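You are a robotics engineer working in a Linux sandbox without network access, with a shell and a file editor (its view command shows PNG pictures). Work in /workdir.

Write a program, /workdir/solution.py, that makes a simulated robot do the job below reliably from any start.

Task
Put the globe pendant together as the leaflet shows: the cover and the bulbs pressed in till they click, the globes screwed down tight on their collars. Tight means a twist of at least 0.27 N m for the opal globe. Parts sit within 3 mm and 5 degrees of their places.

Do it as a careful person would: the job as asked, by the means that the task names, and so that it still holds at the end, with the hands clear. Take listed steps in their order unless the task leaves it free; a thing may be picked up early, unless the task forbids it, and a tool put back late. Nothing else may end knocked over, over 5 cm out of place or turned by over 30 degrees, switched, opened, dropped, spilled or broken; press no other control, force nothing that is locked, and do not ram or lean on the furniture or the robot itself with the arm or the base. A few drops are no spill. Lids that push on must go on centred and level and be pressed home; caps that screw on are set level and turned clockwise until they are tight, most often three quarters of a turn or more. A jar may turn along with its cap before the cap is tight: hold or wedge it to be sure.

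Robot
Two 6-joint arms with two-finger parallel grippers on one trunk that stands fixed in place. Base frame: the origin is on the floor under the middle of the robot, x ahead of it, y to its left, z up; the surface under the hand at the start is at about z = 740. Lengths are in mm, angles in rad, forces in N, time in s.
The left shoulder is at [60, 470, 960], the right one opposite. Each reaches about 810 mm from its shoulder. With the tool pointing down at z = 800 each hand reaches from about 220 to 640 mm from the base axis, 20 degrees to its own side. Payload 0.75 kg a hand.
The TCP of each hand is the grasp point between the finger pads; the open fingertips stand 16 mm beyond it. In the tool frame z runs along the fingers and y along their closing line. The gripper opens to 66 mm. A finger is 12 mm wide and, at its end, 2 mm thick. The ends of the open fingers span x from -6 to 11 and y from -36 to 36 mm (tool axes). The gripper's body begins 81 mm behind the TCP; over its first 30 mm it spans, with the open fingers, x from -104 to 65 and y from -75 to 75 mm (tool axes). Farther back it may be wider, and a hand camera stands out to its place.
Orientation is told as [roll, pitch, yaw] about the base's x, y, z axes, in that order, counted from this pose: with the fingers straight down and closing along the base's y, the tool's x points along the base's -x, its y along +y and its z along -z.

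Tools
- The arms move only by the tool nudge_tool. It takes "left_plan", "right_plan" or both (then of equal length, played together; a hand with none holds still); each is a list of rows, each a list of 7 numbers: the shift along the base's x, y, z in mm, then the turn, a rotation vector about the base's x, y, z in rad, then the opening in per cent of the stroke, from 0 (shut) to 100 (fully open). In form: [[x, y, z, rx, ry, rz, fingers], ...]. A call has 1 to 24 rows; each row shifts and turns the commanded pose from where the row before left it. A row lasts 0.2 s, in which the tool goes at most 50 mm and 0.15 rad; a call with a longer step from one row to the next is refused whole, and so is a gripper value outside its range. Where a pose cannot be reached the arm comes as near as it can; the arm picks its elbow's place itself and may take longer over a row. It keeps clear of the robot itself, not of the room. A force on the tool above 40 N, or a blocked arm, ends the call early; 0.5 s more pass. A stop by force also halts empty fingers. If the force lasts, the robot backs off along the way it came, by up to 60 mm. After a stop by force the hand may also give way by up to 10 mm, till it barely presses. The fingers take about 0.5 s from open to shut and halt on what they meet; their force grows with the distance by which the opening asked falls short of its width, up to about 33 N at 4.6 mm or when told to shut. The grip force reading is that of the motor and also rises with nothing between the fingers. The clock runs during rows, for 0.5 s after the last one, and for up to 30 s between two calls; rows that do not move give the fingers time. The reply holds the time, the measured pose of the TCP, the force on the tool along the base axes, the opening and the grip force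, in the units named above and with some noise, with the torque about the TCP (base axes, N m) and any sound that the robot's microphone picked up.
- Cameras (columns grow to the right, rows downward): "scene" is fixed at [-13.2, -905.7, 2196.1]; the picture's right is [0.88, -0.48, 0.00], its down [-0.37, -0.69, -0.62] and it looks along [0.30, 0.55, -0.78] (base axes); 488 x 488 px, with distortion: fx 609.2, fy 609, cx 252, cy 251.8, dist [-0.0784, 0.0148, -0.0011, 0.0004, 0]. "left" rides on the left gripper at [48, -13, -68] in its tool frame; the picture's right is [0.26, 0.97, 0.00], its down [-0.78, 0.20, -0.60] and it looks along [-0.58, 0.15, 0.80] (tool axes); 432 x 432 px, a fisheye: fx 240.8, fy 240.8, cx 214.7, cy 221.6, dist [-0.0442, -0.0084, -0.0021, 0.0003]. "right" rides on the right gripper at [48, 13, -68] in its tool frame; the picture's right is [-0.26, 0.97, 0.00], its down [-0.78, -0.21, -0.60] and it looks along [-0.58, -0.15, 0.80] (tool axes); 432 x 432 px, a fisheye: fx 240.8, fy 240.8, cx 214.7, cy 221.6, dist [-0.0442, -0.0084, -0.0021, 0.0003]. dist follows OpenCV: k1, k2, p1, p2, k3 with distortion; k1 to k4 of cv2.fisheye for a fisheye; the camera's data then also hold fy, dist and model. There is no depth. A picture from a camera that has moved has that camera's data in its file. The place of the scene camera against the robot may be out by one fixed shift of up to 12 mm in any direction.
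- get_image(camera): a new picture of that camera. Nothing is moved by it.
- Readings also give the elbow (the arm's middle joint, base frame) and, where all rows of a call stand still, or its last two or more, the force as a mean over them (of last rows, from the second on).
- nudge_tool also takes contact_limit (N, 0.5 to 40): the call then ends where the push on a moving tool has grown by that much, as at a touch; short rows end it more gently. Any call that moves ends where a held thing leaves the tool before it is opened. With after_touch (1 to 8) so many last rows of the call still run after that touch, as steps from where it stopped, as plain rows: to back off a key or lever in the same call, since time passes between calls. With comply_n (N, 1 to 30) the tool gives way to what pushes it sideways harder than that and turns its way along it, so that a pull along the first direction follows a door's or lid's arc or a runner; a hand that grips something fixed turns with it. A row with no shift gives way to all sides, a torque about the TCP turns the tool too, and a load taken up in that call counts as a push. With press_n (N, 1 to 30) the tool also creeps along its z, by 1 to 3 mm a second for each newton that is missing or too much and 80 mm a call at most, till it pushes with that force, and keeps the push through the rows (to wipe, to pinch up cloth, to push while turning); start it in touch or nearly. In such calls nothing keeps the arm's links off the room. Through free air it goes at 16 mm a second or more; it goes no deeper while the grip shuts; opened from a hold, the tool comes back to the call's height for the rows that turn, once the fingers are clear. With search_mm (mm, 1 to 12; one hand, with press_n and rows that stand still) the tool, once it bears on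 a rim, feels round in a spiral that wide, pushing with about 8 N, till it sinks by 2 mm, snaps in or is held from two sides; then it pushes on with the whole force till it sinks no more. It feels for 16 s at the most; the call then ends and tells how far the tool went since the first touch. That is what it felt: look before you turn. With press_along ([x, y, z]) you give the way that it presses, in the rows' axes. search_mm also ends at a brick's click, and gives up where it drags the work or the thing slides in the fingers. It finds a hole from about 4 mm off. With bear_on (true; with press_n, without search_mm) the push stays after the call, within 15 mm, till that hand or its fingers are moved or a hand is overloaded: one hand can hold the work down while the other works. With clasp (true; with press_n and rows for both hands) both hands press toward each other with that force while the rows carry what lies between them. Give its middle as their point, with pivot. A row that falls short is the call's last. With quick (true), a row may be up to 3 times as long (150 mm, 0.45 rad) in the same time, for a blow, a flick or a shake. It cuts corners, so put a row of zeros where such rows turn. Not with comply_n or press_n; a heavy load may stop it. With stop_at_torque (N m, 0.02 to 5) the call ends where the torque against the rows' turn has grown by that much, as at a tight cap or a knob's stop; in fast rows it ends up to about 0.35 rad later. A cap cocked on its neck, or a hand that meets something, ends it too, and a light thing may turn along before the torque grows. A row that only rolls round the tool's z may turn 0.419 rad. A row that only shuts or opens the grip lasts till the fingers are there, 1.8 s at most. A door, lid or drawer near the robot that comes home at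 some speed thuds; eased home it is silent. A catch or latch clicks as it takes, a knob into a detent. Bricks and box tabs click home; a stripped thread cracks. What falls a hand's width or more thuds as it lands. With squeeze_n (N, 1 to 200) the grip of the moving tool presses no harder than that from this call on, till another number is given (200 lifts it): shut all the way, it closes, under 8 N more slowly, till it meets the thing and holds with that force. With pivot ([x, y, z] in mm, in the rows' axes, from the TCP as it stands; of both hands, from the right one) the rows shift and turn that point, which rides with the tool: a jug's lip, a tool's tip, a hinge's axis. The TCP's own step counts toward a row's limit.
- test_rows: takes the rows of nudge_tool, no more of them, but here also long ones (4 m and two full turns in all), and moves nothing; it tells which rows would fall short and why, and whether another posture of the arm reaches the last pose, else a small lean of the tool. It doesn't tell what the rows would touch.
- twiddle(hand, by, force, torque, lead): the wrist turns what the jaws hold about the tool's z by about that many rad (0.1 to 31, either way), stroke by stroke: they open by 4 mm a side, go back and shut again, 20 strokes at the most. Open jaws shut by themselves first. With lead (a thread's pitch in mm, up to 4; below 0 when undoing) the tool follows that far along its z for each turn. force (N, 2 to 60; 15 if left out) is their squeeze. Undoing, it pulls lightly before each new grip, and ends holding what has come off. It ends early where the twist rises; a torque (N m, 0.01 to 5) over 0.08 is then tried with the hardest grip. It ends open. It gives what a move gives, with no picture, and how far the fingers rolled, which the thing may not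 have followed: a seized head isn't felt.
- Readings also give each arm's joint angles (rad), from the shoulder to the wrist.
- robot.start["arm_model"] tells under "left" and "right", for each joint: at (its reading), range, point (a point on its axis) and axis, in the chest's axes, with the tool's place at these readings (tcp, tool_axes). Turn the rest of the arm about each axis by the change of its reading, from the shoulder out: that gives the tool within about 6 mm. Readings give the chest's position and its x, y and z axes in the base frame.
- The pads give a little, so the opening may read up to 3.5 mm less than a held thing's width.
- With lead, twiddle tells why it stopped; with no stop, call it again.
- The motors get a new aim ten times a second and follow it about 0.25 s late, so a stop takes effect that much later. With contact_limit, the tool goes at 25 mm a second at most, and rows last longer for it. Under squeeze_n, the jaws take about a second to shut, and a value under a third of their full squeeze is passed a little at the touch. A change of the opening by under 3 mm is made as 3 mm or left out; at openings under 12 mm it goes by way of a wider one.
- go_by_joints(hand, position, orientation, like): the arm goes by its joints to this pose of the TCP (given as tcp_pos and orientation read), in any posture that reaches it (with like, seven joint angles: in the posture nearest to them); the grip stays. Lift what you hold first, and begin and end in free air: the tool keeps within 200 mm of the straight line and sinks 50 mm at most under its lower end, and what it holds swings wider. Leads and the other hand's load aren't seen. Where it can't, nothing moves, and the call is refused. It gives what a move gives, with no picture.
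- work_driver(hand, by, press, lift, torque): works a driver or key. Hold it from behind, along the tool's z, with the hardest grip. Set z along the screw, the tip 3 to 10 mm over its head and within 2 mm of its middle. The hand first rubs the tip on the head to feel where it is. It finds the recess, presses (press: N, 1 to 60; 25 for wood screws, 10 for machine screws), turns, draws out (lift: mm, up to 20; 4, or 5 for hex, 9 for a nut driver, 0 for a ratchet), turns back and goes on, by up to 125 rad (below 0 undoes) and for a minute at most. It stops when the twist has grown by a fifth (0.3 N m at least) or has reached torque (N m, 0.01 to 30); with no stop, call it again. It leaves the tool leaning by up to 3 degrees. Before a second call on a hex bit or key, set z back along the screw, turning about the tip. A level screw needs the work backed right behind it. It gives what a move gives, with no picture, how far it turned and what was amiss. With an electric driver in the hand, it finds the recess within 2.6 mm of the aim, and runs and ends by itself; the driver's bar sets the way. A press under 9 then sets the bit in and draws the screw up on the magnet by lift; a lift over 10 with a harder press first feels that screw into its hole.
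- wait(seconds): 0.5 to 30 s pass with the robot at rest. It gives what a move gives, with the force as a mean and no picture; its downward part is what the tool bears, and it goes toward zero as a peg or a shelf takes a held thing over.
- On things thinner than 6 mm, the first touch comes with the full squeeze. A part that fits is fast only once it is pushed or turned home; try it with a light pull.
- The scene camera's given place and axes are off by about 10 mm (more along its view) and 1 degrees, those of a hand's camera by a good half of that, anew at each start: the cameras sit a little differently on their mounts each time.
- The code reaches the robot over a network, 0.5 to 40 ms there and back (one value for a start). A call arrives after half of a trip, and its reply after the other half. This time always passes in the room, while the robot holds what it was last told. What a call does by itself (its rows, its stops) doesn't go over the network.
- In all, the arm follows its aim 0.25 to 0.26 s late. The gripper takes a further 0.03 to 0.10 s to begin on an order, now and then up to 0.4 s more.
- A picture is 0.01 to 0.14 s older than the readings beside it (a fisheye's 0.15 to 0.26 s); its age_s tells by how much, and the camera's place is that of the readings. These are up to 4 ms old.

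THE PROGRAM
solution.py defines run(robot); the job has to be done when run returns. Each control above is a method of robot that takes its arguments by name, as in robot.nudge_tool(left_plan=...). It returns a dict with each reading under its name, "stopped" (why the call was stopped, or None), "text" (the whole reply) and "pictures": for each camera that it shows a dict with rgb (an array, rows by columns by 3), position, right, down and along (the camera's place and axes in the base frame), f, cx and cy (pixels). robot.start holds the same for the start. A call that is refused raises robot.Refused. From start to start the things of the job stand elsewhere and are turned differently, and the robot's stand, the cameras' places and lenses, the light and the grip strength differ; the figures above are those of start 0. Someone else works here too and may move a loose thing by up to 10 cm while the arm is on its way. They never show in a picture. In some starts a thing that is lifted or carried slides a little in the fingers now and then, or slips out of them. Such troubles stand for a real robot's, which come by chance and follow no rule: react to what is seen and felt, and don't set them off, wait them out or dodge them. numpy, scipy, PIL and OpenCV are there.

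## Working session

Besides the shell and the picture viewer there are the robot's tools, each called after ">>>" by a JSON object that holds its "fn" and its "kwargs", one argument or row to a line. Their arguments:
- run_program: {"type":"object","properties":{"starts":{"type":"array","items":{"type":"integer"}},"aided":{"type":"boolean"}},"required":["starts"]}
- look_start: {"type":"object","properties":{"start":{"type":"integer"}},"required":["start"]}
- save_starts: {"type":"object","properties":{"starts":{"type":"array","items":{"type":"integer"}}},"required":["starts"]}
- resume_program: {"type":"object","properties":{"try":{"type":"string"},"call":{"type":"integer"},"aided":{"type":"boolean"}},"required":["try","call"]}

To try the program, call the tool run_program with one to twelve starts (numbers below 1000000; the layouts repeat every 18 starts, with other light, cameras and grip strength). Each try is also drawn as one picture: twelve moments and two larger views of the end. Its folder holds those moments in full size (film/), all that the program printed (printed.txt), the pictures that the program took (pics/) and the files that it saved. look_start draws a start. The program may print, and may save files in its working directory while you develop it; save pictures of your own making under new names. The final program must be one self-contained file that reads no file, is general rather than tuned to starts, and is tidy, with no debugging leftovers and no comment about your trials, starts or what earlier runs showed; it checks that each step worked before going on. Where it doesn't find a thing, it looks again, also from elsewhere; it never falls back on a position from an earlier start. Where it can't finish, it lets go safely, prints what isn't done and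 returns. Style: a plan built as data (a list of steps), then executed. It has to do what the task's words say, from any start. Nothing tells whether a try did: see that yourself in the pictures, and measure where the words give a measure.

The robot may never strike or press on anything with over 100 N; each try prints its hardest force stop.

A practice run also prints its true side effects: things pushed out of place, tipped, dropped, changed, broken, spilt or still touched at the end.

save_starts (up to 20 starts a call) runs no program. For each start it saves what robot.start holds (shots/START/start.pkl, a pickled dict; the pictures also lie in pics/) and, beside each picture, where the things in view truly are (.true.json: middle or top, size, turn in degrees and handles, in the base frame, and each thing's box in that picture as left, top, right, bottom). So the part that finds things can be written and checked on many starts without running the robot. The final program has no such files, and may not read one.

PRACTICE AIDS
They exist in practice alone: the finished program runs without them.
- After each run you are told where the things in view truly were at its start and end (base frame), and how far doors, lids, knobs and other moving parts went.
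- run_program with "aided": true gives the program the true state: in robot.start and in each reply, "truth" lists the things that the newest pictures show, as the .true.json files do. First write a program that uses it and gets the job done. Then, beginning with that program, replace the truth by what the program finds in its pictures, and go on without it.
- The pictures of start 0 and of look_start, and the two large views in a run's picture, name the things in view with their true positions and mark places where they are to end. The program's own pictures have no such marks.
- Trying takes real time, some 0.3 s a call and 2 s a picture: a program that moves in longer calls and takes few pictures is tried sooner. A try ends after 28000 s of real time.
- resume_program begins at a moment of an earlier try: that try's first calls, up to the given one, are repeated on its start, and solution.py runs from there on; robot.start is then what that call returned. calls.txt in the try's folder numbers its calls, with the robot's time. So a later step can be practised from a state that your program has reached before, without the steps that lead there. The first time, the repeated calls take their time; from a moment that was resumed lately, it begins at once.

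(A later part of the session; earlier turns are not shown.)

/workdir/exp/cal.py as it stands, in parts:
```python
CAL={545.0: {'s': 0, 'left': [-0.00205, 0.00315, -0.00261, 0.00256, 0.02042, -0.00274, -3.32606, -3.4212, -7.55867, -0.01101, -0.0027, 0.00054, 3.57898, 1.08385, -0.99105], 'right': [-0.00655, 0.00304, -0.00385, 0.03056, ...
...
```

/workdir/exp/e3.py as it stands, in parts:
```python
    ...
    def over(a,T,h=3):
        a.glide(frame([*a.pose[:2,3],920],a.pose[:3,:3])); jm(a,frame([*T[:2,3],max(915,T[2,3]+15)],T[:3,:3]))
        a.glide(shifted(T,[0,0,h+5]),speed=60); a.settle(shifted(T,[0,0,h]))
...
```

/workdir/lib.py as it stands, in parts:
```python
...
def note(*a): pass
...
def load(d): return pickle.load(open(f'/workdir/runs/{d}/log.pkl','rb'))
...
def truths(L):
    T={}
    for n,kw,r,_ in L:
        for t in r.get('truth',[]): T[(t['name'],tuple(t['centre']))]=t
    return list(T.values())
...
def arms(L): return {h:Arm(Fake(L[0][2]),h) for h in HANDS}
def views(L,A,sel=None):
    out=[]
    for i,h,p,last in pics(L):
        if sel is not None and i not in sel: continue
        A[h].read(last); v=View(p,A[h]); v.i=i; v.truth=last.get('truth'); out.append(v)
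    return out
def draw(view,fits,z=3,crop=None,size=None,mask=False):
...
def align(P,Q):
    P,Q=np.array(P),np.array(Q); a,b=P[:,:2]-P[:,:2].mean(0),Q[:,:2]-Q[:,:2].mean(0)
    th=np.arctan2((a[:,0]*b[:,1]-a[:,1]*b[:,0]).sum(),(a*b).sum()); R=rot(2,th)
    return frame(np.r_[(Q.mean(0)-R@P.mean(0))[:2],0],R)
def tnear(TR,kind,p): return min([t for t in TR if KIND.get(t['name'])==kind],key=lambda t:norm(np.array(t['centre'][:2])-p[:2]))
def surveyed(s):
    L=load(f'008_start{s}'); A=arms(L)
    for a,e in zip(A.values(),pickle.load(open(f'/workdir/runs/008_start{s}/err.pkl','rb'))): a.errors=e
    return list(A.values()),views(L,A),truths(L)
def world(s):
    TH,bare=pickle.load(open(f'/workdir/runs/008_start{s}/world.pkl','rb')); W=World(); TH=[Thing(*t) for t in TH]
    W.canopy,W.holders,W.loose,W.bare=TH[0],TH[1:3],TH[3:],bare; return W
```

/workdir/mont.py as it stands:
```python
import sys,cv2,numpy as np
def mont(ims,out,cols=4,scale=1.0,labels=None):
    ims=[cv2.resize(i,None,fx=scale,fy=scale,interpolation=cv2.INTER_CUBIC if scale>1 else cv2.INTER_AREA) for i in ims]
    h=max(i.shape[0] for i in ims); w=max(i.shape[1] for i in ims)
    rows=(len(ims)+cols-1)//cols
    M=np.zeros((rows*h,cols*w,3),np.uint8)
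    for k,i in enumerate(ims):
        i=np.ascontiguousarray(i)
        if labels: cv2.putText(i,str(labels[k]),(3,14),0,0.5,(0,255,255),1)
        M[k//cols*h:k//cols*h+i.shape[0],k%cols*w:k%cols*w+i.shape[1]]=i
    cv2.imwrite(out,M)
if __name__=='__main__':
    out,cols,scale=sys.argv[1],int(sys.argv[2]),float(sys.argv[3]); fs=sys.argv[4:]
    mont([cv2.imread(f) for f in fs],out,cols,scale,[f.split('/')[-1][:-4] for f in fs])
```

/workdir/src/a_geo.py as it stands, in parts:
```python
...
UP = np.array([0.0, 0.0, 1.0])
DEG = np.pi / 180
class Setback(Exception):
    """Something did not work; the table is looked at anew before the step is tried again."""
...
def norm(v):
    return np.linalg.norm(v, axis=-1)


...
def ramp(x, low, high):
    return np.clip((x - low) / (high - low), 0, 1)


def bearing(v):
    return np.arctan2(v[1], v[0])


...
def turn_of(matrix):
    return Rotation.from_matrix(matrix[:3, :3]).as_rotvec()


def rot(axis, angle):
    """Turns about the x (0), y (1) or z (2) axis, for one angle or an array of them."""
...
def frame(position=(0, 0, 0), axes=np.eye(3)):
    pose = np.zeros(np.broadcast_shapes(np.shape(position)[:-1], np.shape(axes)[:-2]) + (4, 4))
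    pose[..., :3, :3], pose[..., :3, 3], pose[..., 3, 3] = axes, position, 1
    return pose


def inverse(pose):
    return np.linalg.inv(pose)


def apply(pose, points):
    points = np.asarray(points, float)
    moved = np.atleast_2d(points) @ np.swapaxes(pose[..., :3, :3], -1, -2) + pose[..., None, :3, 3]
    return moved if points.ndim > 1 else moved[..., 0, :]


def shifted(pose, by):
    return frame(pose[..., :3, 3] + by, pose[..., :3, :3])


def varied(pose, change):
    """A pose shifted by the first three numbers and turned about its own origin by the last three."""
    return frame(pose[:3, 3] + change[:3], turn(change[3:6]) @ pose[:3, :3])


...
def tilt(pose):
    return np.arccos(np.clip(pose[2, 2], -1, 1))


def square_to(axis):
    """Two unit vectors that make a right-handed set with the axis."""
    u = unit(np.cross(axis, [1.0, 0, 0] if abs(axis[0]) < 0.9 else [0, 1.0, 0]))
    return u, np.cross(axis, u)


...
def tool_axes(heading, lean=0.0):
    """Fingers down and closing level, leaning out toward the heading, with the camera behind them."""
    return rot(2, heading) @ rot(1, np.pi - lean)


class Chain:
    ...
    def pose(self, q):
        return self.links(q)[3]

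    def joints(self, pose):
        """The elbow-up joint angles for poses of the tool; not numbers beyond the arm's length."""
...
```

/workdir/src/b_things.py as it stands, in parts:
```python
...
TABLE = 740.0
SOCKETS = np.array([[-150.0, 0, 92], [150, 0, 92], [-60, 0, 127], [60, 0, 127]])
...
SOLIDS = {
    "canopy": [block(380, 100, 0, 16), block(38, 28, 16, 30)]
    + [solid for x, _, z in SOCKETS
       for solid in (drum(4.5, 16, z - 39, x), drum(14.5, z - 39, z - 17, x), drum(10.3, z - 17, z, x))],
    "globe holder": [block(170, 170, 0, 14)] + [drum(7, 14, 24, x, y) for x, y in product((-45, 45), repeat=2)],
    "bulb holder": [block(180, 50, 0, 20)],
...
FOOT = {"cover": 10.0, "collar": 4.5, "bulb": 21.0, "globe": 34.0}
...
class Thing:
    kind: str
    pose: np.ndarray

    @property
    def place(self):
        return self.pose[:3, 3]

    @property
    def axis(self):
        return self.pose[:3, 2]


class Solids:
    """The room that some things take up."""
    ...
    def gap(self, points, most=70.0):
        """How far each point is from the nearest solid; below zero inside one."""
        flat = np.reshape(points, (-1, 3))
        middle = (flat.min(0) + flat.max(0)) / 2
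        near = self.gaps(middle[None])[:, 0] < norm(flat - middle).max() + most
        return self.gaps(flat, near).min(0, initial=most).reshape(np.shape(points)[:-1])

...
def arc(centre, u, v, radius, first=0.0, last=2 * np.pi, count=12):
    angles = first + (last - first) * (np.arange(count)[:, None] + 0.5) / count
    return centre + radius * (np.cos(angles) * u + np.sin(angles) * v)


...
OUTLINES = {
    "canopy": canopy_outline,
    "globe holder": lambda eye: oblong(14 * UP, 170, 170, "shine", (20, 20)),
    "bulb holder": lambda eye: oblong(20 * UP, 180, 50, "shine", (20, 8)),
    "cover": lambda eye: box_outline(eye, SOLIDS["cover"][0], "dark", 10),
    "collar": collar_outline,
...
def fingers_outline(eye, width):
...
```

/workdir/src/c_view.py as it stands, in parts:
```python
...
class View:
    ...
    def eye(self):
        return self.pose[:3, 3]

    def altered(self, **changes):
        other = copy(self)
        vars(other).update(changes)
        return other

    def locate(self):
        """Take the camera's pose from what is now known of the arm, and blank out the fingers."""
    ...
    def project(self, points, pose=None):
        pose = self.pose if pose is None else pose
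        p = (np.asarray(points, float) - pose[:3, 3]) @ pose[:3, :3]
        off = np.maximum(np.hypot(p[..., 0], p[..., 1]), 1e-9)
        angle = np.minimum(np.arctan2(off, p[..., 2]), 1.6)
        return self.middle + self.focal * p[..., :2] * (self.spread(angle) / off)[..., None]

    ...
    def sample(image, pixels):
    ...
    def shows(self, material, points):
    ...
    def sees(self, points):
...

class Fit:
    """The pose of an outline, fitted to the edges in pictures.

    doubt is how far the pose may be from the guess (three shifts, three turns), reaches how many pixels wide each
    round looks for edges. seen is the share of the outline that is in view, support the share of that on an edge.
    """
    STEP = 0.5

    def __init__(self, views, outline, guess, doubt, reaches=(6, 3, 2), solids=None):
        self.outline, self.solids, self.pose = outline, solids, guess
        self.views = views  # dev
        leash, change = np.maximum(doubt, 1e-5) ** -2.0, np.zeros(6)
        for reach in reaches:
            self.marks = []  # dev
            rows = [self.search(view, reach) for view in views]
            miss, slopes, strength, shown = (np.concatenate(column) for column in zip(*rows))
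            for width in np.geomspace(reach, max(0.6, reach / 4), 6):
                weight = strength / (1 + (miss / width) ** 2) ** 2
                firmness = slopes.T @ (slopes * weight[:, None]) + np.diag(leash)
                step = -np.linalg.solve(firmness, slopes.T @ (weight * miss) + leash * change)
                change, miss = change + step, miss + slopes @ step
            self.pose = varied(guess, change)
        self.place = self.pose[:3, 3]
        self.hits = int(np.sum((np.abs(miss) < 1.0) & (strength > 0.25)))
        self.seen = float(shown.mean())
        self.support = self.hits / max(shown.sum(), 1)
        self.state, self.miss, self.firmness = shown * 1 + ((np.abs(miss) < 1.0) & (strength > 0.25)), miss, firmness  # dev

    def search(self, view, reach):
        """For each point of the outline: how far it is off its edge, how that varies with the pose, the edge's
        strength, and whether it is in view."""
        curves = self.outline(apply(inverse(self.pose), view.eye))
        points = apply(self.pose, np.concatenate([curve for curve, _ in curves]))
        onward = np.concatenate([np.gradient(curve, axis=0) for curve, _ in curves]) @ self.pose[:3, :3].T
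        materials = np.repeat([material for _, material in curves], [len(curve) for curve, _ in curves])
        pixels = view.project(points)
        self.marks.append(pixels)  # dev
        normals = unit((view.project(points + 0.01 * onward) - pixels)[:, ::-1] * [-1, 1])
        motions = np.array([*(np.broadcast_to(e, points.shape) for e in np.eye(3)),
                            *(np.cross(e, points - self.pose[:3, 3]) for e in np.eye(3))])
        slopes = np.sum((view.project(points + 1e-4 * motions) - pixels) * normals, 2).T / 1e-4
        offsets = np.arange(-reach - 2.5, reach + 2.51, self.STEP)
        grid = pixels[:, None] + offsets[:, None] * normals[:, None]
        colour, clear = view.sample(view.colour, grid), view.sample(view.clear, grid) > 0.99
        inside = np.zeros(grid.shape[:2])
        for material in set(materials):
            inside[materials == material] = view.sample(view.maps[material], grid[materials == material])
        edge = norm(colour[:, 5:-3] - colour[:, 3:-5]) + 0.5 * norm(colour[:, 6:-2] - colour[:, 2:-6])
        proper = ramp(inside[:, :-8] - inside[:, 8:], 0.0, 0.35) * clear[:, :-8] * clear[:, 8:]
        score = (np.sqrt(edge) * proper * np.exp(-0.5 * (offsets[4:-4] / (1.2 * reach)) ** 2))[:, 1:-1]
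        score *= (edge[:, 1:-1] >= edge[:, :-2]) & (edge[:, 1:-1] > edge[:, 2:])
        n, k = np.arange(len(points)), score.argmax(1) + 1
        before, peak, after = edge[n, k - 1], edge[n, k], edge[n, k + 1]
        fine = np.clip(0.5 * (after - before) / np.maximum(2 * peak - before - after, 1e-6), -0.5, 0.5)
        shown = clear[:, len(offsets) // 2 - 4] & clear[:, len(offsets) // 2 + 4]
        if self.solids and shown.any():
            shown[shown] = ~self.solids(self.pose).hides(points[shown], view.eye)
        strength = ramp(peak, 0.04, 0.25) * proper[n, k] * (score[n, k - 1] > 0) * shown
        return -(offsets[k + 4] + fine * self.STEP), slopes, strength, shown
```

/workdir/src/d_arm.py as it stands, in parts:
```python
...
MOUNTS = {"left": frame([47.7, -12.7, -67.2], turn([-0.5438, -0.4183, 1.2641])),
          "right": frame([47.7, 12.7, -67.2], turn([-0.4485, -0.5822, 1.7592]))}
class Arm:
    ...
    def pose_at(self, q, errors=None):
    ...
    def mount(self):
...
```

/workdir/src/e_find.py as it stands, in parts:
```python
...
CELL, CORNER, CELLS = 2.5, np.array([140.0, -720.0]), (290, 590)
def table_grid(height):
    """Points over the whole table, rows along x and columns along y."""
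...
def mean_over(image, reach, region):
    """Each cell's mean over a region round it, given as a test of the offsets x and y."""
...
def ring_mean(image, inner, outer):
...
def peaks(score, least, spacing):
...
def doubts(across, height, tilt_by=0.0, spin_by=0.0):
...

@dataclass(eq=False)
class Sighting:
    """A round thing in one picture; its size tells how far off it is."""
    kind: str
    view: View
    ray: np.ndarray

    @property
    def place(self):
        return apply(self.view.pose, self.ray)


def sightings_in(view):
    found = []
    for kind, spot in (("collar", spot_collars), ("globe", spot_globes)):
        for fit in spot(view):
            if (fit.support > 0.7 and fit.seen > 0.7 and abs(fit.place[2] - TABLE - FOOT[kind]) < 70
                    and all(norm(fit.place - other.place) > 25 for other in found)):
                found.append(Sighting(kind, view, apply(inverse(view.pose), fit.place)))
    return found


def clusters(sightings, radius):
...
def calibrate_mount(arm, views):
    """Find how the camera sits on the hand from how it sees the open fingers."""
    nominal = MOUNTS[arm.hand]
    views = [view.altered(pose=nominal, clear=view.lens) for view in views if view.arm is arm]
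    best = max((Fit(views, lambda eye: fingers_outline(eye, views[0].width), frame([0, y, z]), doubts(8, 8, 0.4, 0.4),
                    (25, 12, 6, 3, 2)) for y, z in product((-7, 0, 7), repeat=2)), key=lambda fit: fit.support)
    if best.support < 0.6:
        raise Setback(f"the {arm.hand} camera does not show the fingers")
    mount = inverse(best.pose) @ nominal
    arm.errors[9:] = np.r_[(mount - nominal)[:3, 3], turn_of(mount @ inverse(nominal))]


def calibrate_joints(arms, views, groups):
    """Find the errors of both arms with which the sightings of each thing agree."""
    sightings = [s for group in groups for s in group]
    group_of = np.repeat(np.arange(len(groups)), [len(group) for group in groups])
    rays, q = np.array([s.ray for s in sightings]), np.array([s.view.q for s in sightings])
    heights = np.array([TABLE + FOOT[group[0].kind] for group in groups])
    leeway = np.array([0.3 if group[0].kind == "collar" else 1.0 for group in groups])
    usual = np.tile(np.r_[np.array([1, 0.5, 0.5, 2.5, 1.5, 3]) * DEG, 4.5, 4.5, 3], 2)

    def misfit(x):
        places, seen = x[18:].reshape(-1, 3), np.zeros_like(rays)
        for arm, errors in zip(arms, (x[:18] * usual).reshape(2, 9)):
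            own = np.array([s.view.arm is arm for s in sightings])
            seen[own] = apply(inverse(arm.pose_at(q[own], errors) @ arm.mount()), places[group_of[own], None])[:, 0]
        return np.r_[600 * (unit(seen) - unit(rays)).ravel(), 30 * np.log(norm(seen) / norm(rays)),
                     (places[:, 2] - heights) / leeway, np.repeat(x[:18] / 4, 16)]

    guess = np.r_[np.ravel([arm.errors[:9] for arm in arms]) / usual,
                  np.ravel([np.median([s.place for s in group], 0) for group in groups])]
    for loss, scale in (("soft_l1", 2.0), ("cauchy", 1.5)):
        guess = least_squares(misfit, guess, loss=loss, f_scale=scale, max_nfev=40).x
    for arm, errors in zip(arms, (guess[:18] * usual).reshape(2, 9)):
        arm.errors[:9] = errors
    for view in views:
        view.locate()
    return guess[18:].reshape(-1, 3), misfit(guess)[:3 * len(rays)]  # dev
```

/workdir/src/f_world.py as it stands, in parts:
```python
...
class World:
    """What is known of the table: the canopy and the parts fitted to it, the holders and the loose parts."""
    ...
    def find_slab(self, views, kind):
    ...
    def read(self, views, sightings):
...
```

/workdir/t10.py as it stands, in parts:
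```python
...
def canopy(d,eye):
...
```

View /workdir/v/a.png

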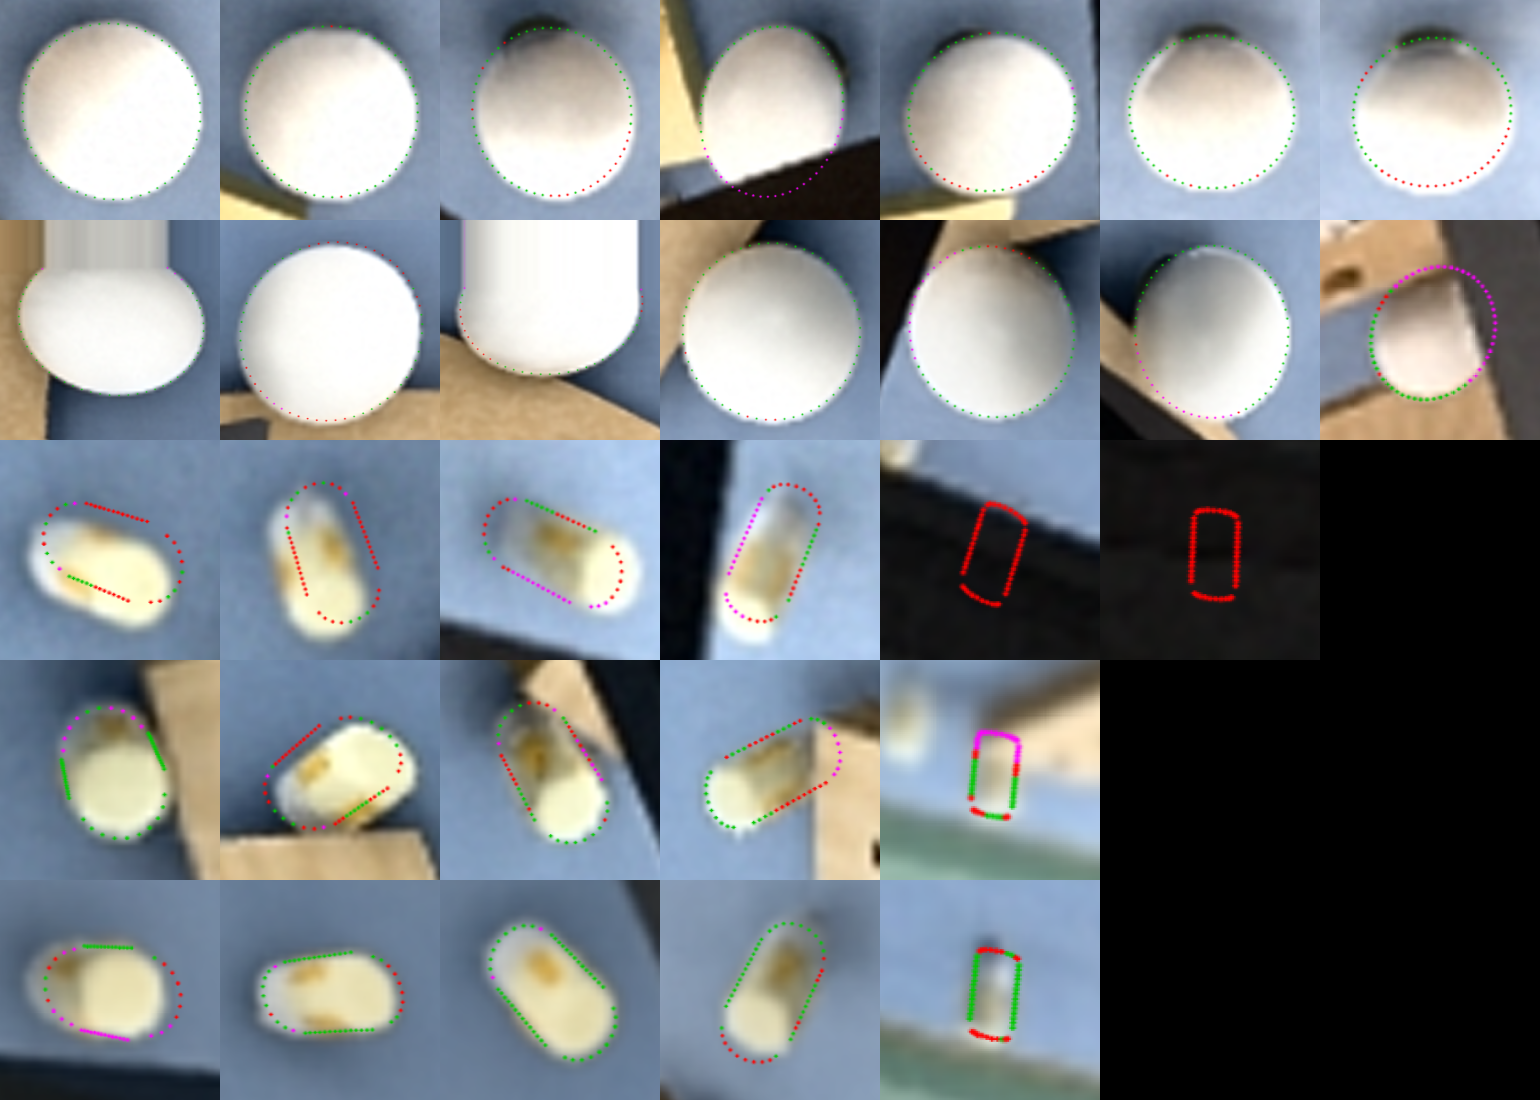

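```bash
cd /workdir && python3 - <<'E'
p='src/c_view.py'; s=open(p).read()
a=s.index('class Fit'); b=s.index('    def search(')
s=s[:a]+'''class Fit:
    """The pose of an outline, fitted to the edges in pictures along with how far bright edges spill over.

    doubt is how far the pose may be from the guess (three shifts, three turns), reaches how many pixels wide each
    round looks for edges. seen is the share of the outline that is in view, support the share of that on an edge.
    """
    STEP = 0.5

    def __init__(self, views, outline, guess, doubt, reaches=(6, 3, 2), solids=None):
        self.outline, self.solids, self.pose = outline, solids, guess
        self.views = views  # dev
        leash, change = np.maximum(np.r_[doubt, 0.25], 1e-5) ** -2.0, np.zeros(7)
        for reach in reaches:
            self.marks = []  # dev
            rows = [self.search(view, reach) for view in views]
            miss, slopes, strength, shown = (np.concatenate(column) for column in zip(*rows))
            change[6] = 0
            for width in np.geomspace(reach, max(0.6, reach / 4), 6):
                weight = strength / (1 + (miss / width) ** 2) ** 2
                firmness = slopes.T @ (slopes * weight[:, None]) + np.diag(leash)
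                step = -np.linalg.solve(firmness, slopes.T @ (weight * miss) + leash * change)
                change, miss = change + step, miss + slopes @ step
            self.pose = varied(guess, change)
        self.place = self.pose[:3, 3]
        self.hits = int(np.sum((np.abs(miss) < 1.0) & (strength > 0.25)))
        self.seen = float(shown.mean())
        self.support = self.hits / max(shown.sum(), 1)
        self.sure = self.hits / (shown.sum() + 25)
        self.equations = np.column_stack([slopes[:, 6], slopes[:, :6], miss - change[6] * slopes[:, 6]])
        self.equations *= np.sqrt(weight)[:, None]
        self.state, self.miss, self.firmness, self.bloom = shown * 1 + ((np.abs(miss) < 1.0) & (strength > 0.25)), miss, firmness, change[6]  # dev

'''+s[b:]
s=s.replace('''        slopes = np.sum((view.project(points + 1e-4 * motions) - pixels) * normals, 2).T / 1e-4
''','''        slopes = np.column_stack([*np.sum((view.project(points + 1e-4 * motions) - pixels) * normals, 2) / 1e-4,
                                  np.where(materials == "dark", -1, 1)])
''')
open(p,'w').write(s)
p='src/e_find.py'; s=open(p).read()
a=s.index('@dataclass(eq=False)\nclass Sighting'); b=s.index('def sightings_in')
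s=s[:a]+'''class Sighting:
    """What one picture tells of a thing: its pose before the camera, and how firmly the edges hold it there."""

    def __init__(self, kind, view, fit):
        self.kind, self.view, self.pose = kind, view, inverse(view.pose) @ fit.pose
        root = np.linalg.qr(np.vstack([fit.equations * (20 / fit.hits) ** 0.25, np.diag([2.5] + [0] * 7)]), "r")
        self.firmness, self.rest = root[1:7, 1:7] @ np.kron(np.eye(2), view.pose[:3, :3]), root[1:7, 7]

    @property
    def place(self):
        return (self.view.pose @ self.pose)[:3, 3]


'''+s[b:]
s=s.replace("Sighting(kind, view, apply(inverse(view.pose), fit.place))","Sighting(kind, view, fit)")
a=s.index('def calibrate_joints')
s=s[:a]+'''def calibrate_joints(arms, views, groups):
    """Find the errors of both arms with which the sightings of each thing agree."""
    sightings = [s for group in groups for s in group]
    group_of = np.repeat(np.arange(len(groups)), [len(group) for group in groups])
    seen, firmness, rest, q = (np.array(column) for column in
                               zip(*[(s.pose, s.firmness, s.rest, s.view.q) for s in sightings]))
    owners = [np.array([s.view.arm is arm for s in sightings]) for arm in arms]
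    heights = np.array([TABLE + FOOT.get(group[0].kind, 0) for group in groups])
    leeway = np.array([1.5 if group[0].kind == "globe" else 0.3 for group in groups])
    usual = np.tile(np.r_[np.array([1, 0.5, 0.5, 2.5, 1.5, 3]) * DEG, 4.5, 4.5, 3], 2)
    first = np.array([[*np.median([s.place for s in group], 0), bearing((group[0].view.pose @ group[0].pose)[:, 0])]
                      for group in groups])

    def misfit(x):
        things, expected = x[18:].reshape(-1, 4), np.zeros_like(seen)
        poses = frame(things[:, :3], rot(2, things[:, 3]))[group_of]
        for arm, own, errors in zip(arms, owners, (x[:18] * usual).reshape(2, 9)):
            expected[own] = inverse(arm.pose_at(q[own], errors) @ arm.mount()) @ poses[own]
        twist = expected @ inverse(seen)
        off = np.column_stack([(expected - seen)[:, :3, 3],
                               (twist[:, [2, 0, 1], [1, 2, 0]] - twist[:, [1, 2, 0], [2, 0, 1]]) / 2])
        return np.r_[(np.einsum("nij,nj->ni", firmness, off) + rest).ravel(), (things[:, 2] - heights) / leeway,
                     things[:, 3] - first[:, 3], np.repeat(x[:18] / 4, 16)]

    guess = np.r_[np.ravel([arm.errors[:9] for arm in arms]) / usual, first.ravel()]
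    for loss, scale in (("soft_l1", 2.0), ("cauchy", 2.0)):
        guess = least_squares(misfit, guess, loss=loss, f_scale=scale, x_scale="jac", max_nfev=40).x
    for arm, errors in zip(arms, (guess[:18] * usual).reshape(2, 9)):
        arm.errors[:9] = errors
    for view in views:
        view.locate()
    return guess[18:].reshape(-1, 4)[:, :3], misfit(guess)[:6 * len(seen)].reshape(-1, 6)  # dev
'''
open(p,'w').write(s)
E
cat > t3.py <<'E'
from lib import *
np.set_printoptions(precision=2)
exec(open('exp/cal.py').readline())
for s in map(int,sys.argv[1:]):
    t0=time.time();L=load(f'008_start{s}'); A=arms(L); V=views(L,A); TR=truths(L); AR=list(A.values())
    for a in AR: calibrate_mount(a,V)
    for v in V: v.locate()
    S=[x for v in V for x in sightings_in(v)]
    for r in (35,20):
        G=[g for g in clusters(S,r) if len(g)>1]; P,res=calibrate_joints(AR,V,G)
    W=World(); W.canopy=W.find_slab(V,'canopy'); W.holders=[W.find_slab(V,k) for k in('globe holder','bulb holder')]
    W.loose=[Thing(g[0].kind,frame(p)) for g,p in zip(G,P)]
    for it in range(2):
        G=[[Sighting(t.kind,v,f) for v in V if norm(v.eye-t.place)<600 for f in [W.fit(t,[v],doubts(5,5,.5,.5),(8,4,2,1.5))] if f.hits>30 and f.support>.6] for t in W.things()]
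        G=[g for g in G if g]
        P,res=calibrate_joints(AR,V,G)
    Q=np.array([np.add(tnear(TR,g[0].kind,p)['centre'],[0,0,2 if g[0].kind=='globe' else .5]) for g,p in zip(G,P)]); Q[:3,2]=740; ok=norm(P-Q)<25
    T=align(P[ok],Q[ok]); E=apply(T,P)-Q
    print(s,' '.join(g[0].kind[0]+str(len(g)) for g in G),'res %.2f'%np.median(norm(res)),'err',abs(E[ok]).max(0),'t %.1f'%(time.time()-t0),[a.errors[6:9] for a in AR])
    for c in CAL.values():
        if c['s']==s:
            for a in AR:
                e=np.array(c[a.hand]); m=e[6:9]; e=np.r_[e[:6],e[12:]]; o=''
                for W in (frame([550,a.side*60,900],tool_axes(0,40*DEG)),frame([350,0,760],tool_axes(0))):
                    q=a.joints(W); D=a.pose_at(q,e)@frame(m-a.errors[9:12]); W=T@W; o+=f'{(W-D)[:3,3]} {turn_of(W@inverse(D))/DEG} '
                print('    ',a.hand,o)
    pickle.dump([a.errors for a in AR],open(f'runs/008_start{s}/err.pkl','wb'))
E
cat > par.sh <<'E'
export OMP_NUM_THREADS=1 OPENBLAS_NUM_THREADS=1
python3 $1 ${2:-0 1 2 3 4} > o1 2>&1 & python3 $1 ${3:-5 6 7 8} > o2 2>&1; wait; cat o1 o2
E
sh par.sh t3.py
```

```text
0 c11 g7 b7 c9 g6 c6 g5 g5 c5 c5 g4 res 1.04 err [1.84 2.24 1.89] t 8.8 [array([-0.64,  0.25, -2.89]), array([ 0.64, -0.25, -3.01])]
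     left [-0.34 -0.79  0.18] [ 0.05 -0.23  0.08] [-0.29 -1.24 -0.37] [ 0.04 -0.19 -0.05] 
     right [-0.55 -0.46  0.13] [ 0.03 -0.16 -0.3 ] [ 0.01  1.06 -0.  ] [ 0.08 -0.1  -0.16] 
1 c10 g8 b6 c9 c8 g6 c7 c8 g6 g4 g4 res 1.29 err [0.72 1.2  1.36] t 10.0 [array([-0.71, -1.26, -1.79]), array([0.71, 1.26, 1.42])]
     left [ 0.83 -1.15  0.73] [ 0.11 -0.13  0.14] [ 0.67 -1.72  0.32] [ 0.11 -0.04 -0.12] 
     right [ 3.04 -5.56 -1.52] [ 0.57  0.16 -1.06] [-0.21 -5.62 -3.05] [-0.21  0.13 -1.33] 
2 c12 g6 b6 g6 c6 c5 c6 c6 g7 g4 g4 res 1.34 err [0.63 0.7  1.76] t 8.7 [array([ 1.61, -0.54, -4.45]), array([-1.61,  0.54, -3.52])]
3 c9 g7 b6 c8 g7 c7 c5 c6 g5 g7 g3 res 1.29 err [0.53 0.73 1.04] t 8.7 [array([ 0.01, -1.42, -5.07]), array([-0.01,  1.42, -4.59])]
4 c11 g11 b6 g8 c8 g6 c5 c5 c5 g7 g4 res 1.41 err [0.33 1.11 0.79] t 10.6 [array([ 1.01,  0.05, -1.17]), array([-1.01, -0.05, -3.27])]
     left [0.23 0.39 2.28] [-0.14 -0.34  0.2 ] [ 0.67 -1.62  1.5 ] [-0.27 -0.18 -0.1 ] 
     right [ 0.89 -0.41 -1.61] [ 0.06  0.11 -0.09] [ 0.68  0.37 -1.38] [ 0.13  0.14 -0.04] 
5 c10 g11 b4 c11 g6 g6 c6 c6 g5 c5 g4 res 1.12 err [0.51 1.9  1.42] t 9.1 [array([ 1.44,  2.19, -1.59]), array([-1.44, -2.19, -1.75])]
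6 c12 g10 b3 c6 g8 c7 g6 c7 g7 c3 g4 res 1.17 err [0.64 0.64 5.03] t 9.2 [array([-1.37, -0.9 , -6.82]), array([ 1.37,  0.9 , -3.25])]
     left [ 0.63 -0.15 -0.15] [ 0.05 -0.02  0.1 ] [ 0.71 -1.59 -0.11] [-0.13  0.08 -0.17] 
     right [0.14 0.07 0.54] [-0.03 -0.15 -0.07] [0.56 1.17 0.33] [ 0.09 -0.12 -0.01] 
7 c10 g11 b3 c10 g7 g6 c7 c7 c5 g5 res 1.02 err [0.75 1.16 0.73] t 8.8 [array([-0.51,  1.18, -1.87]), array([ 0.51, -1.18, -0.9 ])]
8 c11 g7 b6 c6 c6 g6 c7 g6 c7 g6 g4 res 1.59 err [0.7  0.67 2.87] t 8.9 [array([ 2.33,  0.83, -3.79]), array([-2.34, -0.83, -6.36])]
     left [-0.43 -0.1  -0.02] [ 0.07  0.03 -0.06] [-1.05 -0.31 -0.2 ] [-0.03  0.07 -0.18] 
     right [ 0.32 -0.41 -0.13] [ 0.12 -0.4  -0.35] [ 0.25  1.84 -1.34] [ 0.22 -0.21  0.09] 
```

```bash
cd /workdir && cat > t2.py <<'E'
from lib import *
np.set_printoptions(precision=2)
MM=pickle.load(open('mounts.pkl','rb'))
for s in map(int,sys.argv[1:]):
    AR,V,TR=surveyed(s); W=world(s)
    if (s,'left') in MM: print(s,[a.errors[9:12]-MM[s,a.hand][:3] for a in AR])
    for g in (1,2.2):
        for v in V: v.colour=v.colour**g/g
        o=''
        for k in ('globe','collar','globe holder','cover'):
            B=[];Z=[]
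            for t in W.things():
                if t.kind!=k: continue
                vs=sorted([v for v in V if v.sees(t.place)],key=lambda v:norm(v.eye-t.place))[:7]
                f=W.fit(t,vs,doubts(5,5,0,2),(4,2,1.5)); B.append([f.bloom,f.support,f.place[2]-(tnear(TR,k,f.place)['centre'][2]+{'globe':2,'collar':.5,'globe holder':-12}.get(k,0))])
            o+=f'{k} {np.mean(B,0)} '
        print(s,g,o)
E
sh par.sh t2.py "0 1 4" "5 6 8"
```

```text
0 [array([ 0.14, -0.19,  0.24]), array([ 0.19, -0.02, -0.21])]
0 1 globe [ 0.08  0.82 -0.37] collar [0.2  0.93 0.18] globe holder [ 0.    0.95 -0.59] cover [0.42 0.91 1.17] 
0 2.2 globe [-0.02  0.82 -0.27] collar [0.01 0.93 0.31] globe holder [-0.17  0.96 -0.56] cover [0.05 0.88 0.54] 
1 [array([-0.07, -0.35,  0.39]), array([-0.84, -4.83,  4.83])]
1 1 globe [0.02 0.8  0.3 ] collar [0.14 0.89 0.4 ] globe holder [-0.06  0.96 -0.65] cover [0.28 0.85 0.39] 
1 2.2 globe [-0.09  0.79  0.34] collar [-0.02  0.89  0.52] globe holder [-0.26  0.96 -0.56] cover [0.07 0.86 0.1 ] 
4 [array([ 0.08, -0.16,  0.03]), array([0.05, 0.06, 0.41])]
4 1 globe [0.04 0.96 0.39] collar [ 0.08  0.89 -0.  ] globe holder [ 0.11  0.94 -0.74] cover [0.33 0.87 0.15] 
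4 2.2 globe [-0.14  0.96  0.43] collar [-0.05  0.9   0.1 ] globe holder [-0.16  0.98 -0.78] cover [ 0.14  0.86 -0.22] 
5 1 globe [0.06 0.86 0.88] collar [0.23 0.98 0.01] globe holder [ 0.19  0.97 -0.31] cover [0.45 0.94 0.33] 
5 2.2 globe [-0.11  0.85  0.92] collar [0.   0.98 0.14] globe holder [-0.05  0.99 -0.26] cover [0.16 0.94 0.06] 
6 [array([ 0.09, -0.53,  0.09]), array([0.09, 0.15, 0.25])]
6 1 globe [ 0.08  0.87 -0.41] collar [ 0.13  0.96 -0.17] globe holder [0.03 0.92 0.14] cover [0.24 0.96 0.54] 
6 2.2 globe [-0.04  0.86 -0.24] collar [ 0.    0.95 -0.02] globe holder [-0.15  0.92  0.24] cover [0.06 0.97 0.21] 
8 [array([ 0.02, -0.27,  0.56]), array([0.  , 0.02, 0.35])]
8 1 globe [0.05 0.88 1.9 ] collar [ 0.09  0.96 -0.13] globe holder [-0.03  0.91  1.1 ] cover [ 0.27  0.99 -0.78] 
8 2.2 globe [-0.06  0.88  1.94] collar [-0.04  0.96 -0.04] globe holder [-0.16  0.92  1.08] cover [ 0.05  0.99 -0.88] 
```

```bash
cd /workdir && python3 - <<'E'
p='src/c_view.py'; s=open(p).read()
s=s.replace("colour, clear = view.sample(view.colour, grid), view","colour, clear = view.sample(view.colour, grid) ** 2.2, view")
s=s.replace("        proper = ramp(","        contrast = edge / 2.2 / (colour[:, 4:-4].mean(2) + 0.01) ** 0.55\n        proper = ramp(")
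s=s.replace("np.sqrt(edge) * proper","np.sqrt(contrast) * proper").replace("ramp(peak, 0.04, 0.25)","ramp(contrast[n, k], 0.04, 0.25)")
open(p,'w').write(s)
E
cat > t2.py <<'E'
from lib import *
np.set_printoptions(precision=2)
MM=pickle.load(open('mounts.pkl','rb'))
AR,V,TR=surveyed(1); a=AR[1]; M=MOUNTS['right']
vs=[v.altered(pose=M,clear=v.lens) for v in V if v.arm is a]
f=Fit(vs,lambda e:fingers_outline(e,66),frame(-MM[1,'right'][:3]),doubts(8,8,.4,.4),(4,3,2))
g=Fit(vs,lambda e:fingers_outline(e,66),M@inverse(a.mount()),doubts(8,8,.4,.4),(3,2))
print(f.support,g.support,f.place,g.place,f.hits,g.hits)
mont([draw(vs[0],[f],2),draw(vs[0],[g],2)],'v/a.png',2,.85)
E
python3 t2.py
```

```text
0.8761363636363636 0.8829545454545454 [ 0.3  -6.39  3.13] [ 1.75 -3.28 -1.31] 771 777
```

View /workdir/v/a.png

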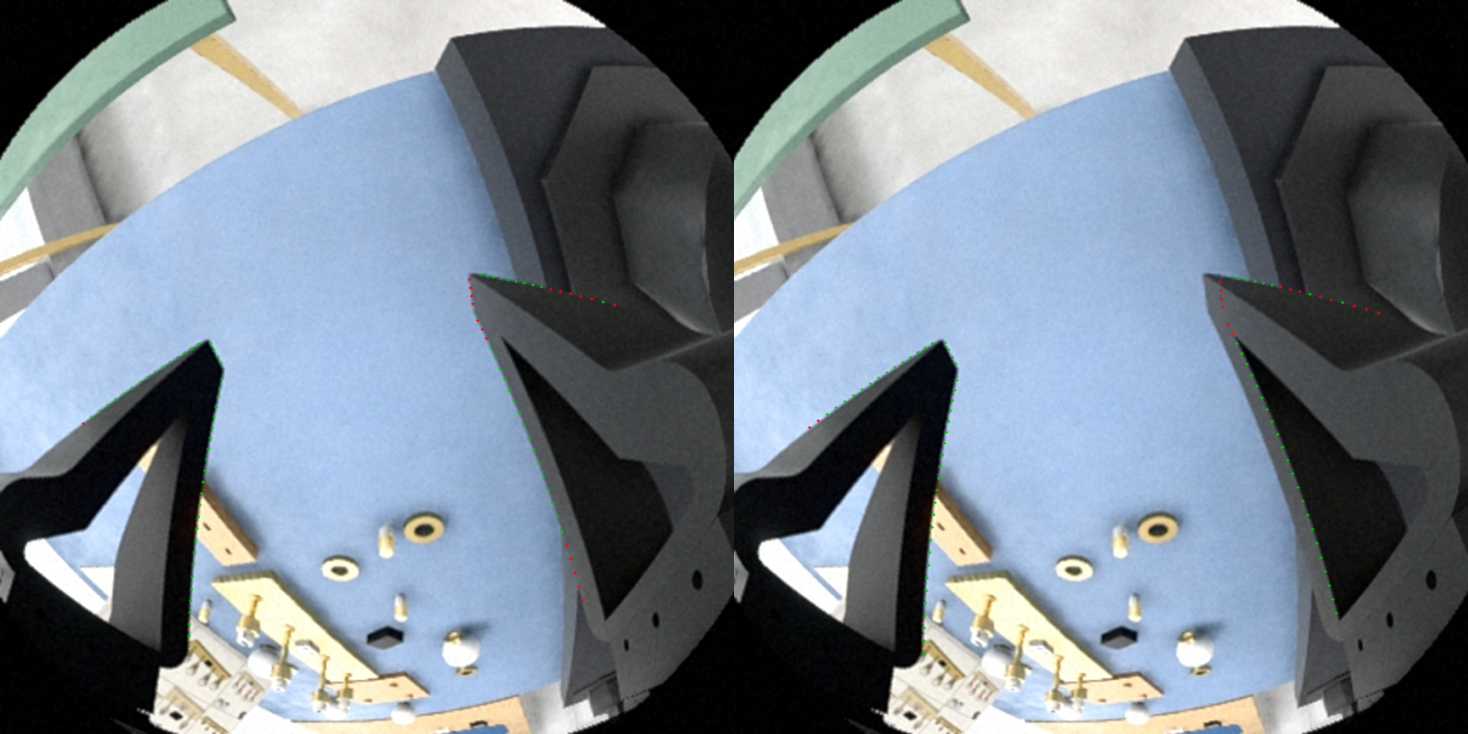

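```bash
cd /workdir && python3 - <<'E'
p='src/e_find.py'; s=open(p).read()
s=s.replace('''    views = [view.altered(pose=nominal, clear=view.lens) for view in views if view.arm is arm]
''','''    views = [view.altered(pose=nominal, clear=view.lens, maps={"dark": ramp(view.maps["dark"], 0, 0.25)})
             for view in views if view.arm is arm]
''')
s=s.replace('''    return guess[18:].reshape(-1, 4)[:, :3], misfit(guess)[:6 * len(seen)].reshape(-1, 6)  # dev
''','''    note("bundle", len(seen), np.median(norm(misfit(guess)[:6 * len(seen)].reshape(-1, 6))).round(2))  # dev
    return [Thing(group[0].kind, frame(x[:3], rot(2, x[3]))) for group, x in zip(groups, guess[18:].reshape(-1, 4))]
''')
open(p,'w').write(s)
E
cat > src/f_world.py <<'E'
def from_above(views, height, image_of):
    """The pictures laid over each other as a map of the table, sharp for what lies at this height."""
    coarse, total, weights = cv2.resize(table_grid(height), None, fx=0.2, fy=0.2), 0, 1e-6
    for view in views:
        fine = cv2.resize(np.float32(np.dstack([view.project(coarse), 300 / norm(coarse - view.eye)])), CELLS[::-1])
        weight = np.atleast_3d(view.sample(view.clear, fine[..., :2]) * fine[..., 2] ** 2)
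        total, weights = total + weight * np.atleast_3d(view.sample(image_of(view), fine[..., :2])), weights + weight
    return np.squeeze(total / weights)


def slab_score(image, solid, spin):
    """How much an oblong of the solid's size stands out from its surroundings."""
    (a, b), c, s = solid[3:5], np.cos(spin), np.sin(spin)

    def band(low, high):
        return mean_over(image, np.hypot(a, b) + 20, lambda x, y: np.abs(
            np.maximum(np.abs(c * x + s * y) - a, np.abs(c * y - s * x) - b) - (low + high) / 2) < (high - low) / 2)

    return np.minimum(band(-a, 0), band(-12, 0)) - band(4, 16)


def find_slabs(views):
    """The canopy, then the holders."""
    image, slabs = from_above(views, 16, lambda view: view.maps["brass"]), []
    grid, spins = table_grid(0), np.arange(0, 180, 6) * DEG
    for kind in ("canopy", "globe holder", "bulb holder"):
        scores = np.dstack([slab_score(image, SOLIDS[kind][0], spin) for spin in spins])
        fits = [Fit(views, OUTLINES[kind], frame(grid[cell], rot(2, spins[scores[cell].argmax()])),
                    doubts(10, 0, 0, 5), (8, 4, 2), lambda pose: Solids([Thing(kind, pose)]))
                for cell in peaks(scores.max(2), 0.15, 15)[:4]]
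        best = max(fits, key=lambda fit: fit.sure, default=None)
        if best and best.sure > 0.35:
            slabs.append(Thing(kind, best.pose))
        elif kind == "canopy":
            raise Setback("the canopy was not found")
    return slabs


def fit_thing(thing, others, views, doubt, reaches=(6, 3, 2), outline=None):
    """Fit a thing's outline, leaving out what it or other things hide."""
    others = [other for other in others if other is not thing]
    return Fit(views, outline or OUTLINES[thing.kind], thing.pose, doubt, reaches,
               lambda pose: Solids([*others, Thing(thing.kind, pose)]))


def calibrate(arms, views):
    """First by the round parts, which show in single pictures, then by these and the slabs together."""
    for arm in arms:
        calibrate_mount(arm, views)
    for view in views:
        view.locate()
    sightings = [sighting for view in views for sighting in sightings_in(view)]
    for radius in (35, 20):
        groups = [group for group in clusters(sightings, radius) if len(group) > 1]
        if len(groups) < 3:
            raise Setback("too few parts were seen")
        things = calibrate_joints(arms, views, groups)
    things += find_slabs(views)
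    for _ in range(2):
        groups = []
        for thing in things:
            fits = [(view, fit_thing(thing, things, [view], doubts(5, 5, 0.5, 0.5), (8, 4, 2, 1.5)))
                    for view in views if norm(view.eye - thing.place) < 600]
            groups.append([Sighting(thing.kind, view, fit) for view, fit in fits if fit.sure > 0.5])
        things = calibrate_joints(arms, views, [group for group in groups if group])


def likely_places(views, kind, solids):
    """Where the map of the table shows a patch of about the part's size and colour."""
    heights = {"globe": (34, 48), "collar": (9, 25), "cover": (16, 34), "bulb": range(10, 60, 8)}[kind]
    scores = []
    for height in heights:
        if kind == "bulb":
            image = from_above(views, height, lambda view: np.dstack([view.colour, view.maps["thing"]]))
            core = ring_mean(image, 0, 5)
            score = 1.5 * core[..., 3] ** 3 * norm(core - ring_mean(image, 10, 15))
        elif kind == "collar":
            image = from_above(views, height, lambda view: view.maps["brass"])
            score = ring_mean(image, 13, 19) - ring_mean(image, 25, 30)
        else:
            material, size = {"globe": ("white", 28), "cover": ("dark", 20)}[kind]
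            image = from_above(views, height, lambda view: view.maps[material])
            score = ring_mean(image, 0, size) - 1.5 * ring_mean(image, size + 10, size + 18)
        likely = score >= min(0.15, score.max())
        score[likely] *= solids.gap(table_grid(height)[likely]) > 5
        scores.append(score)
    scores = np.dstack(scores)
    return [np.r_[CORNER + np.multiply(cell, CELL), TABLE + heights[scores[cell].argmax()]]
            for cell in peaks(scores.max(2), 0.15, 9)[:16 if kind == "bulb" else 8]]


# The ways in which a part can lie: its axes and the height of its middle.
RESTS = {"cover": [(np.eye(3), 10), (rot(0, np.pi / 2), 18), (rot(1, np.pi / 2), 23)], "collar": [(np.eye(3), 4.5)],
         "bulb": [(np.eye(3), 21), (rot(0, np.pi / 2), 7.5)], "globe": [(np.eye(3), 34)]}
SEATS = {"cover": np.array([[0, 0, 26.0]]), "collar": SOCKETS - 12.5 * UP, "bulb": SOCKETS + 12 * UP,
         "globe": SOCKETS + 26 * UP}


class World:
    """What is known of the table: the canopy and the parts fitted to it, the holders and the loose parts."""

    def __init__(self):
        self.canopy, self.holders, self.loose, self.fitted = None, [], [], []
        self.bare = np.zeros(CELLS)

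    def seat(self, kind, number):
        return self.canopy.pose @ frame(SEATS[kind][number])

    def vacant(self, kind):
        return [number for number in range(len(SEATS[kind])) if (kind, number) not in self.fitted]

    def things(self, but=None):
        fitted = [Thing(kind, self.seat(kind, number)) for kind, number in self.fitted if (kind, number) != but]
        return [thing for thing in [self.canopy, *self.holders, *self.loose, *fitted] if thing and thing is not but]

    def ground(self, place, but=None, radius=3.0):
        """The height of what a foot of this radius would stand on under the place."""
        heights = np.arange(TABLE, max(place[2], TABLE + 1), 0.5)
        points = arc(place * [1, 1, 0], *square_to(UP), radius) + heights[:, None, None] * UP
        return heights[Solids(self.things(but)).gap(points).min(1) < 0.25].max(initial=TABLE)

    def read(self, views):
        self.canopy, *self.holders = find_slabs(views)
        self.loose = []
        self.bare = from_above(views, 0, lambda view: view.maps["table"])
        groups = clusters([sighting for view in views for sighting in sightings_in(view)], 18)
        for kind in ("globe", "cover", "collar", "bulb"):
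            if self.vacant(kind):
                places = [np.median([s.place for s in group], 0) for group in groups if group[0].kind == kind]
                self.find_parts(views, kind, places + likely_places(views, kind, Solids(self.things())))

    def ways_to_lie(self, kind, place):
        ground, poses = self.ground(place), []
        for number, (axes, height) in enumerate(RESTS[kind]):
            for spin in np.arange(0, 180 if kind == "cover" else 360 if number else 1, 22.5) * DEG:
                poses.append(frame([*place[:2], ground + height], rot(2, spin) @ axes))
        return poses

    def find_parts(self, views, kind, places):
        doubt = doubts(8, 4, *{"cover": (2, 15), "collar": (3, 0), "bulb": (3, 12), "globe": (0, 0)}[kind])
        choices = [self.ways_to_lie(kind, place) for place in places]
        choices += [[shifted(self.seat(kind, n), rise * UP) for rise in (0, 6, 12)] for n in self.vacant(kind)]
        fits = []
        for poses in choices:
            place = poses[0][:3, 3]
            near = sorted((view for view in views if view.sees(place)), key=lambda view: norm(view.eye - place))
            if kind != "cover":
                near = [view for view in near if view.shows("dark", arc(place, *square_to(UP), 15)).mean() < 0.5]
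            if len(near) > 1:
                rough = max((Fit(near[:4], OUTLINES[kind], pose, doubt, (6, 3, 2)) for pose in poses),
                            key=lambda fit: fit.sure)
                fits.append(fit_thing(Thing(kind, rough.pose), self.things(), near[:7], doubt, (4, 2, 1.5)))
        self.spare = getattr(self, "spare", {}) | {kind: []}  # dev
        for fit in sorted(fits, key=lambda fit: -fit.sure):
            core = apply(fit.pose, np.outer([-10, 0, 10, 18] if kind == "bulb" else [0], UP))
            if fit.sure > 0.4 and Solids(self.things()).gap(core).min() > 0.5:
                if sum(part.kind == kind for part in self.loose) < len(self.vacant(kind)):
                    self.loose.append(Thing(kind, fit.pose, fit.sure))
                else:  # dev
                    self.spare[kind].append((round(float(fit.sure), 2), fit.place.round().tolist()))  # dev
E
python3 - <<'E'
p='/workdir/src/b_things.py'; s=open(p).read()
s=s.replace("    pose: np.ndarray\n","    pose: np.ndarray\n    sure: float = 1.0\n")
open(p,'w').write(s)
E
cat > t.py <<'E'
from lib import *
for s in map(int,sys.argv[1:]):
    t0=time.time();L=load(f'008_start{s}'); A=arms(L); V=views(L,A); TR=truths(L); AR=list(A.values())
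    if os.environ.get('CAL'): calibrate(AR,V); pickle.dump([a.errors for a in AR],open(f'runs/008_start{s}/err.pkl','wb'))
    else: AR,V,TR=surveyed(s)
    W=World(); W.read(V); TH=W.things()
    Q=np.array([tnear(TR,t.kind,t.place)['centre'] for t in TH]); P=np.array([t.place for t in TH]); ok=norm((P-Q)[:,:2])<25; T=align(P[ok],Q[ok]); E=apply(T,P)-Q; E[:3,2]=0
    print(s,len(TH),'t %.0f'%(time.time()-t0),{k:(round(float(min([t.sure for t in W.loose if t.kind==k],default=0)),2),W.spare[k][:2]) for k in FOOT})
    for t,e,q in zip(TH,E,Q):
        if norm(e)>3.5 or tilt(t.pose)>4*DEG: print('    ',t.kind,q,e,round(tilt(t.pose)/DEG))
    pickle.dump(([(t.kind,t.pose) for t in TH],W.bare),open(f'runs/008_start{s}/world.pkl','wb'))
E
CAL=1 sh par.sh t.py
```

```text
0 16 t 29 {'cover': (0.84, []), 'collar': (0.81, []), 'bulb': (0.76, []), 'globe': (0.69, [])}
     bulb [336.  36. 747.] [-0.2 -0.2  1. ] 92
1 16 t 30 {'cover': (0.84, []), 'collar': (0.89, []), 'bulb': (0.72, [(0.44, [804.0, 616.0, 748.0])]), 'globe': (0.7, [])}
2 16 t 28 {'cover': (0.92, []), 'collar': (0.81, []), 'bulb': (0.73, [(0.61, [732.0, 658.0, 745.0]), (0.54, [720.0, 658.0, 745.0])]), 'globe': (0.77, [])}
     globe [580. 427. 786.] [-0.6 -0.   3.9] 0
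3 16 t 28 {'cover': (0.93, []), 'collar': (0.91, []), 'bulb': (0.71, []), 'globe': (0.71, [])}
4 16 t 28 {'cover': (0.81, []), 'collar': (0.76, []), 'bulb': (0.58, []), 'globe': (0.82, [])}
5 16 t 30 {'cover': (0.89, []), 'collar': (0.88, []), 'bulb': (0.74, []), 'globe': (0.68, [])}
     globe [636. 302. 772.] [-0.1  0.2  3.5] 0
6 16 t 27 {'cover': (0.87, []), 'collar': (0.82, []), 'bulb': (0.72, []), 'globe': (0.68, [])}
     globe [643. 215. 772.] [-0.6 -0.2  4.7] 0
     bulb [ 491. -439.  747.] [ 1.  -1.2  6. ] 90
7 16 t 26 {'cover': (0.79, []), 'collar': (0.83, []), 'bulb': (0.68, []), 'globe': (0.76, [])}
8 16 t 29 {'cover': (0.93, []), 'collar': (0.83, []), 'bulb': (0.56, []), 'globe': (0.72, [])}
     globe [503. 505. 772.] [0.1 0.  4.6] 0
     globe [613. 418. 772.] [-0.2 -0.3  5.3] 0
     globe [640. 128. 772.] [-0.7 -0.6  4. ] 0
     bulb [ 571. -264.  748.] [-0.3  0.3  0.1] 89
```

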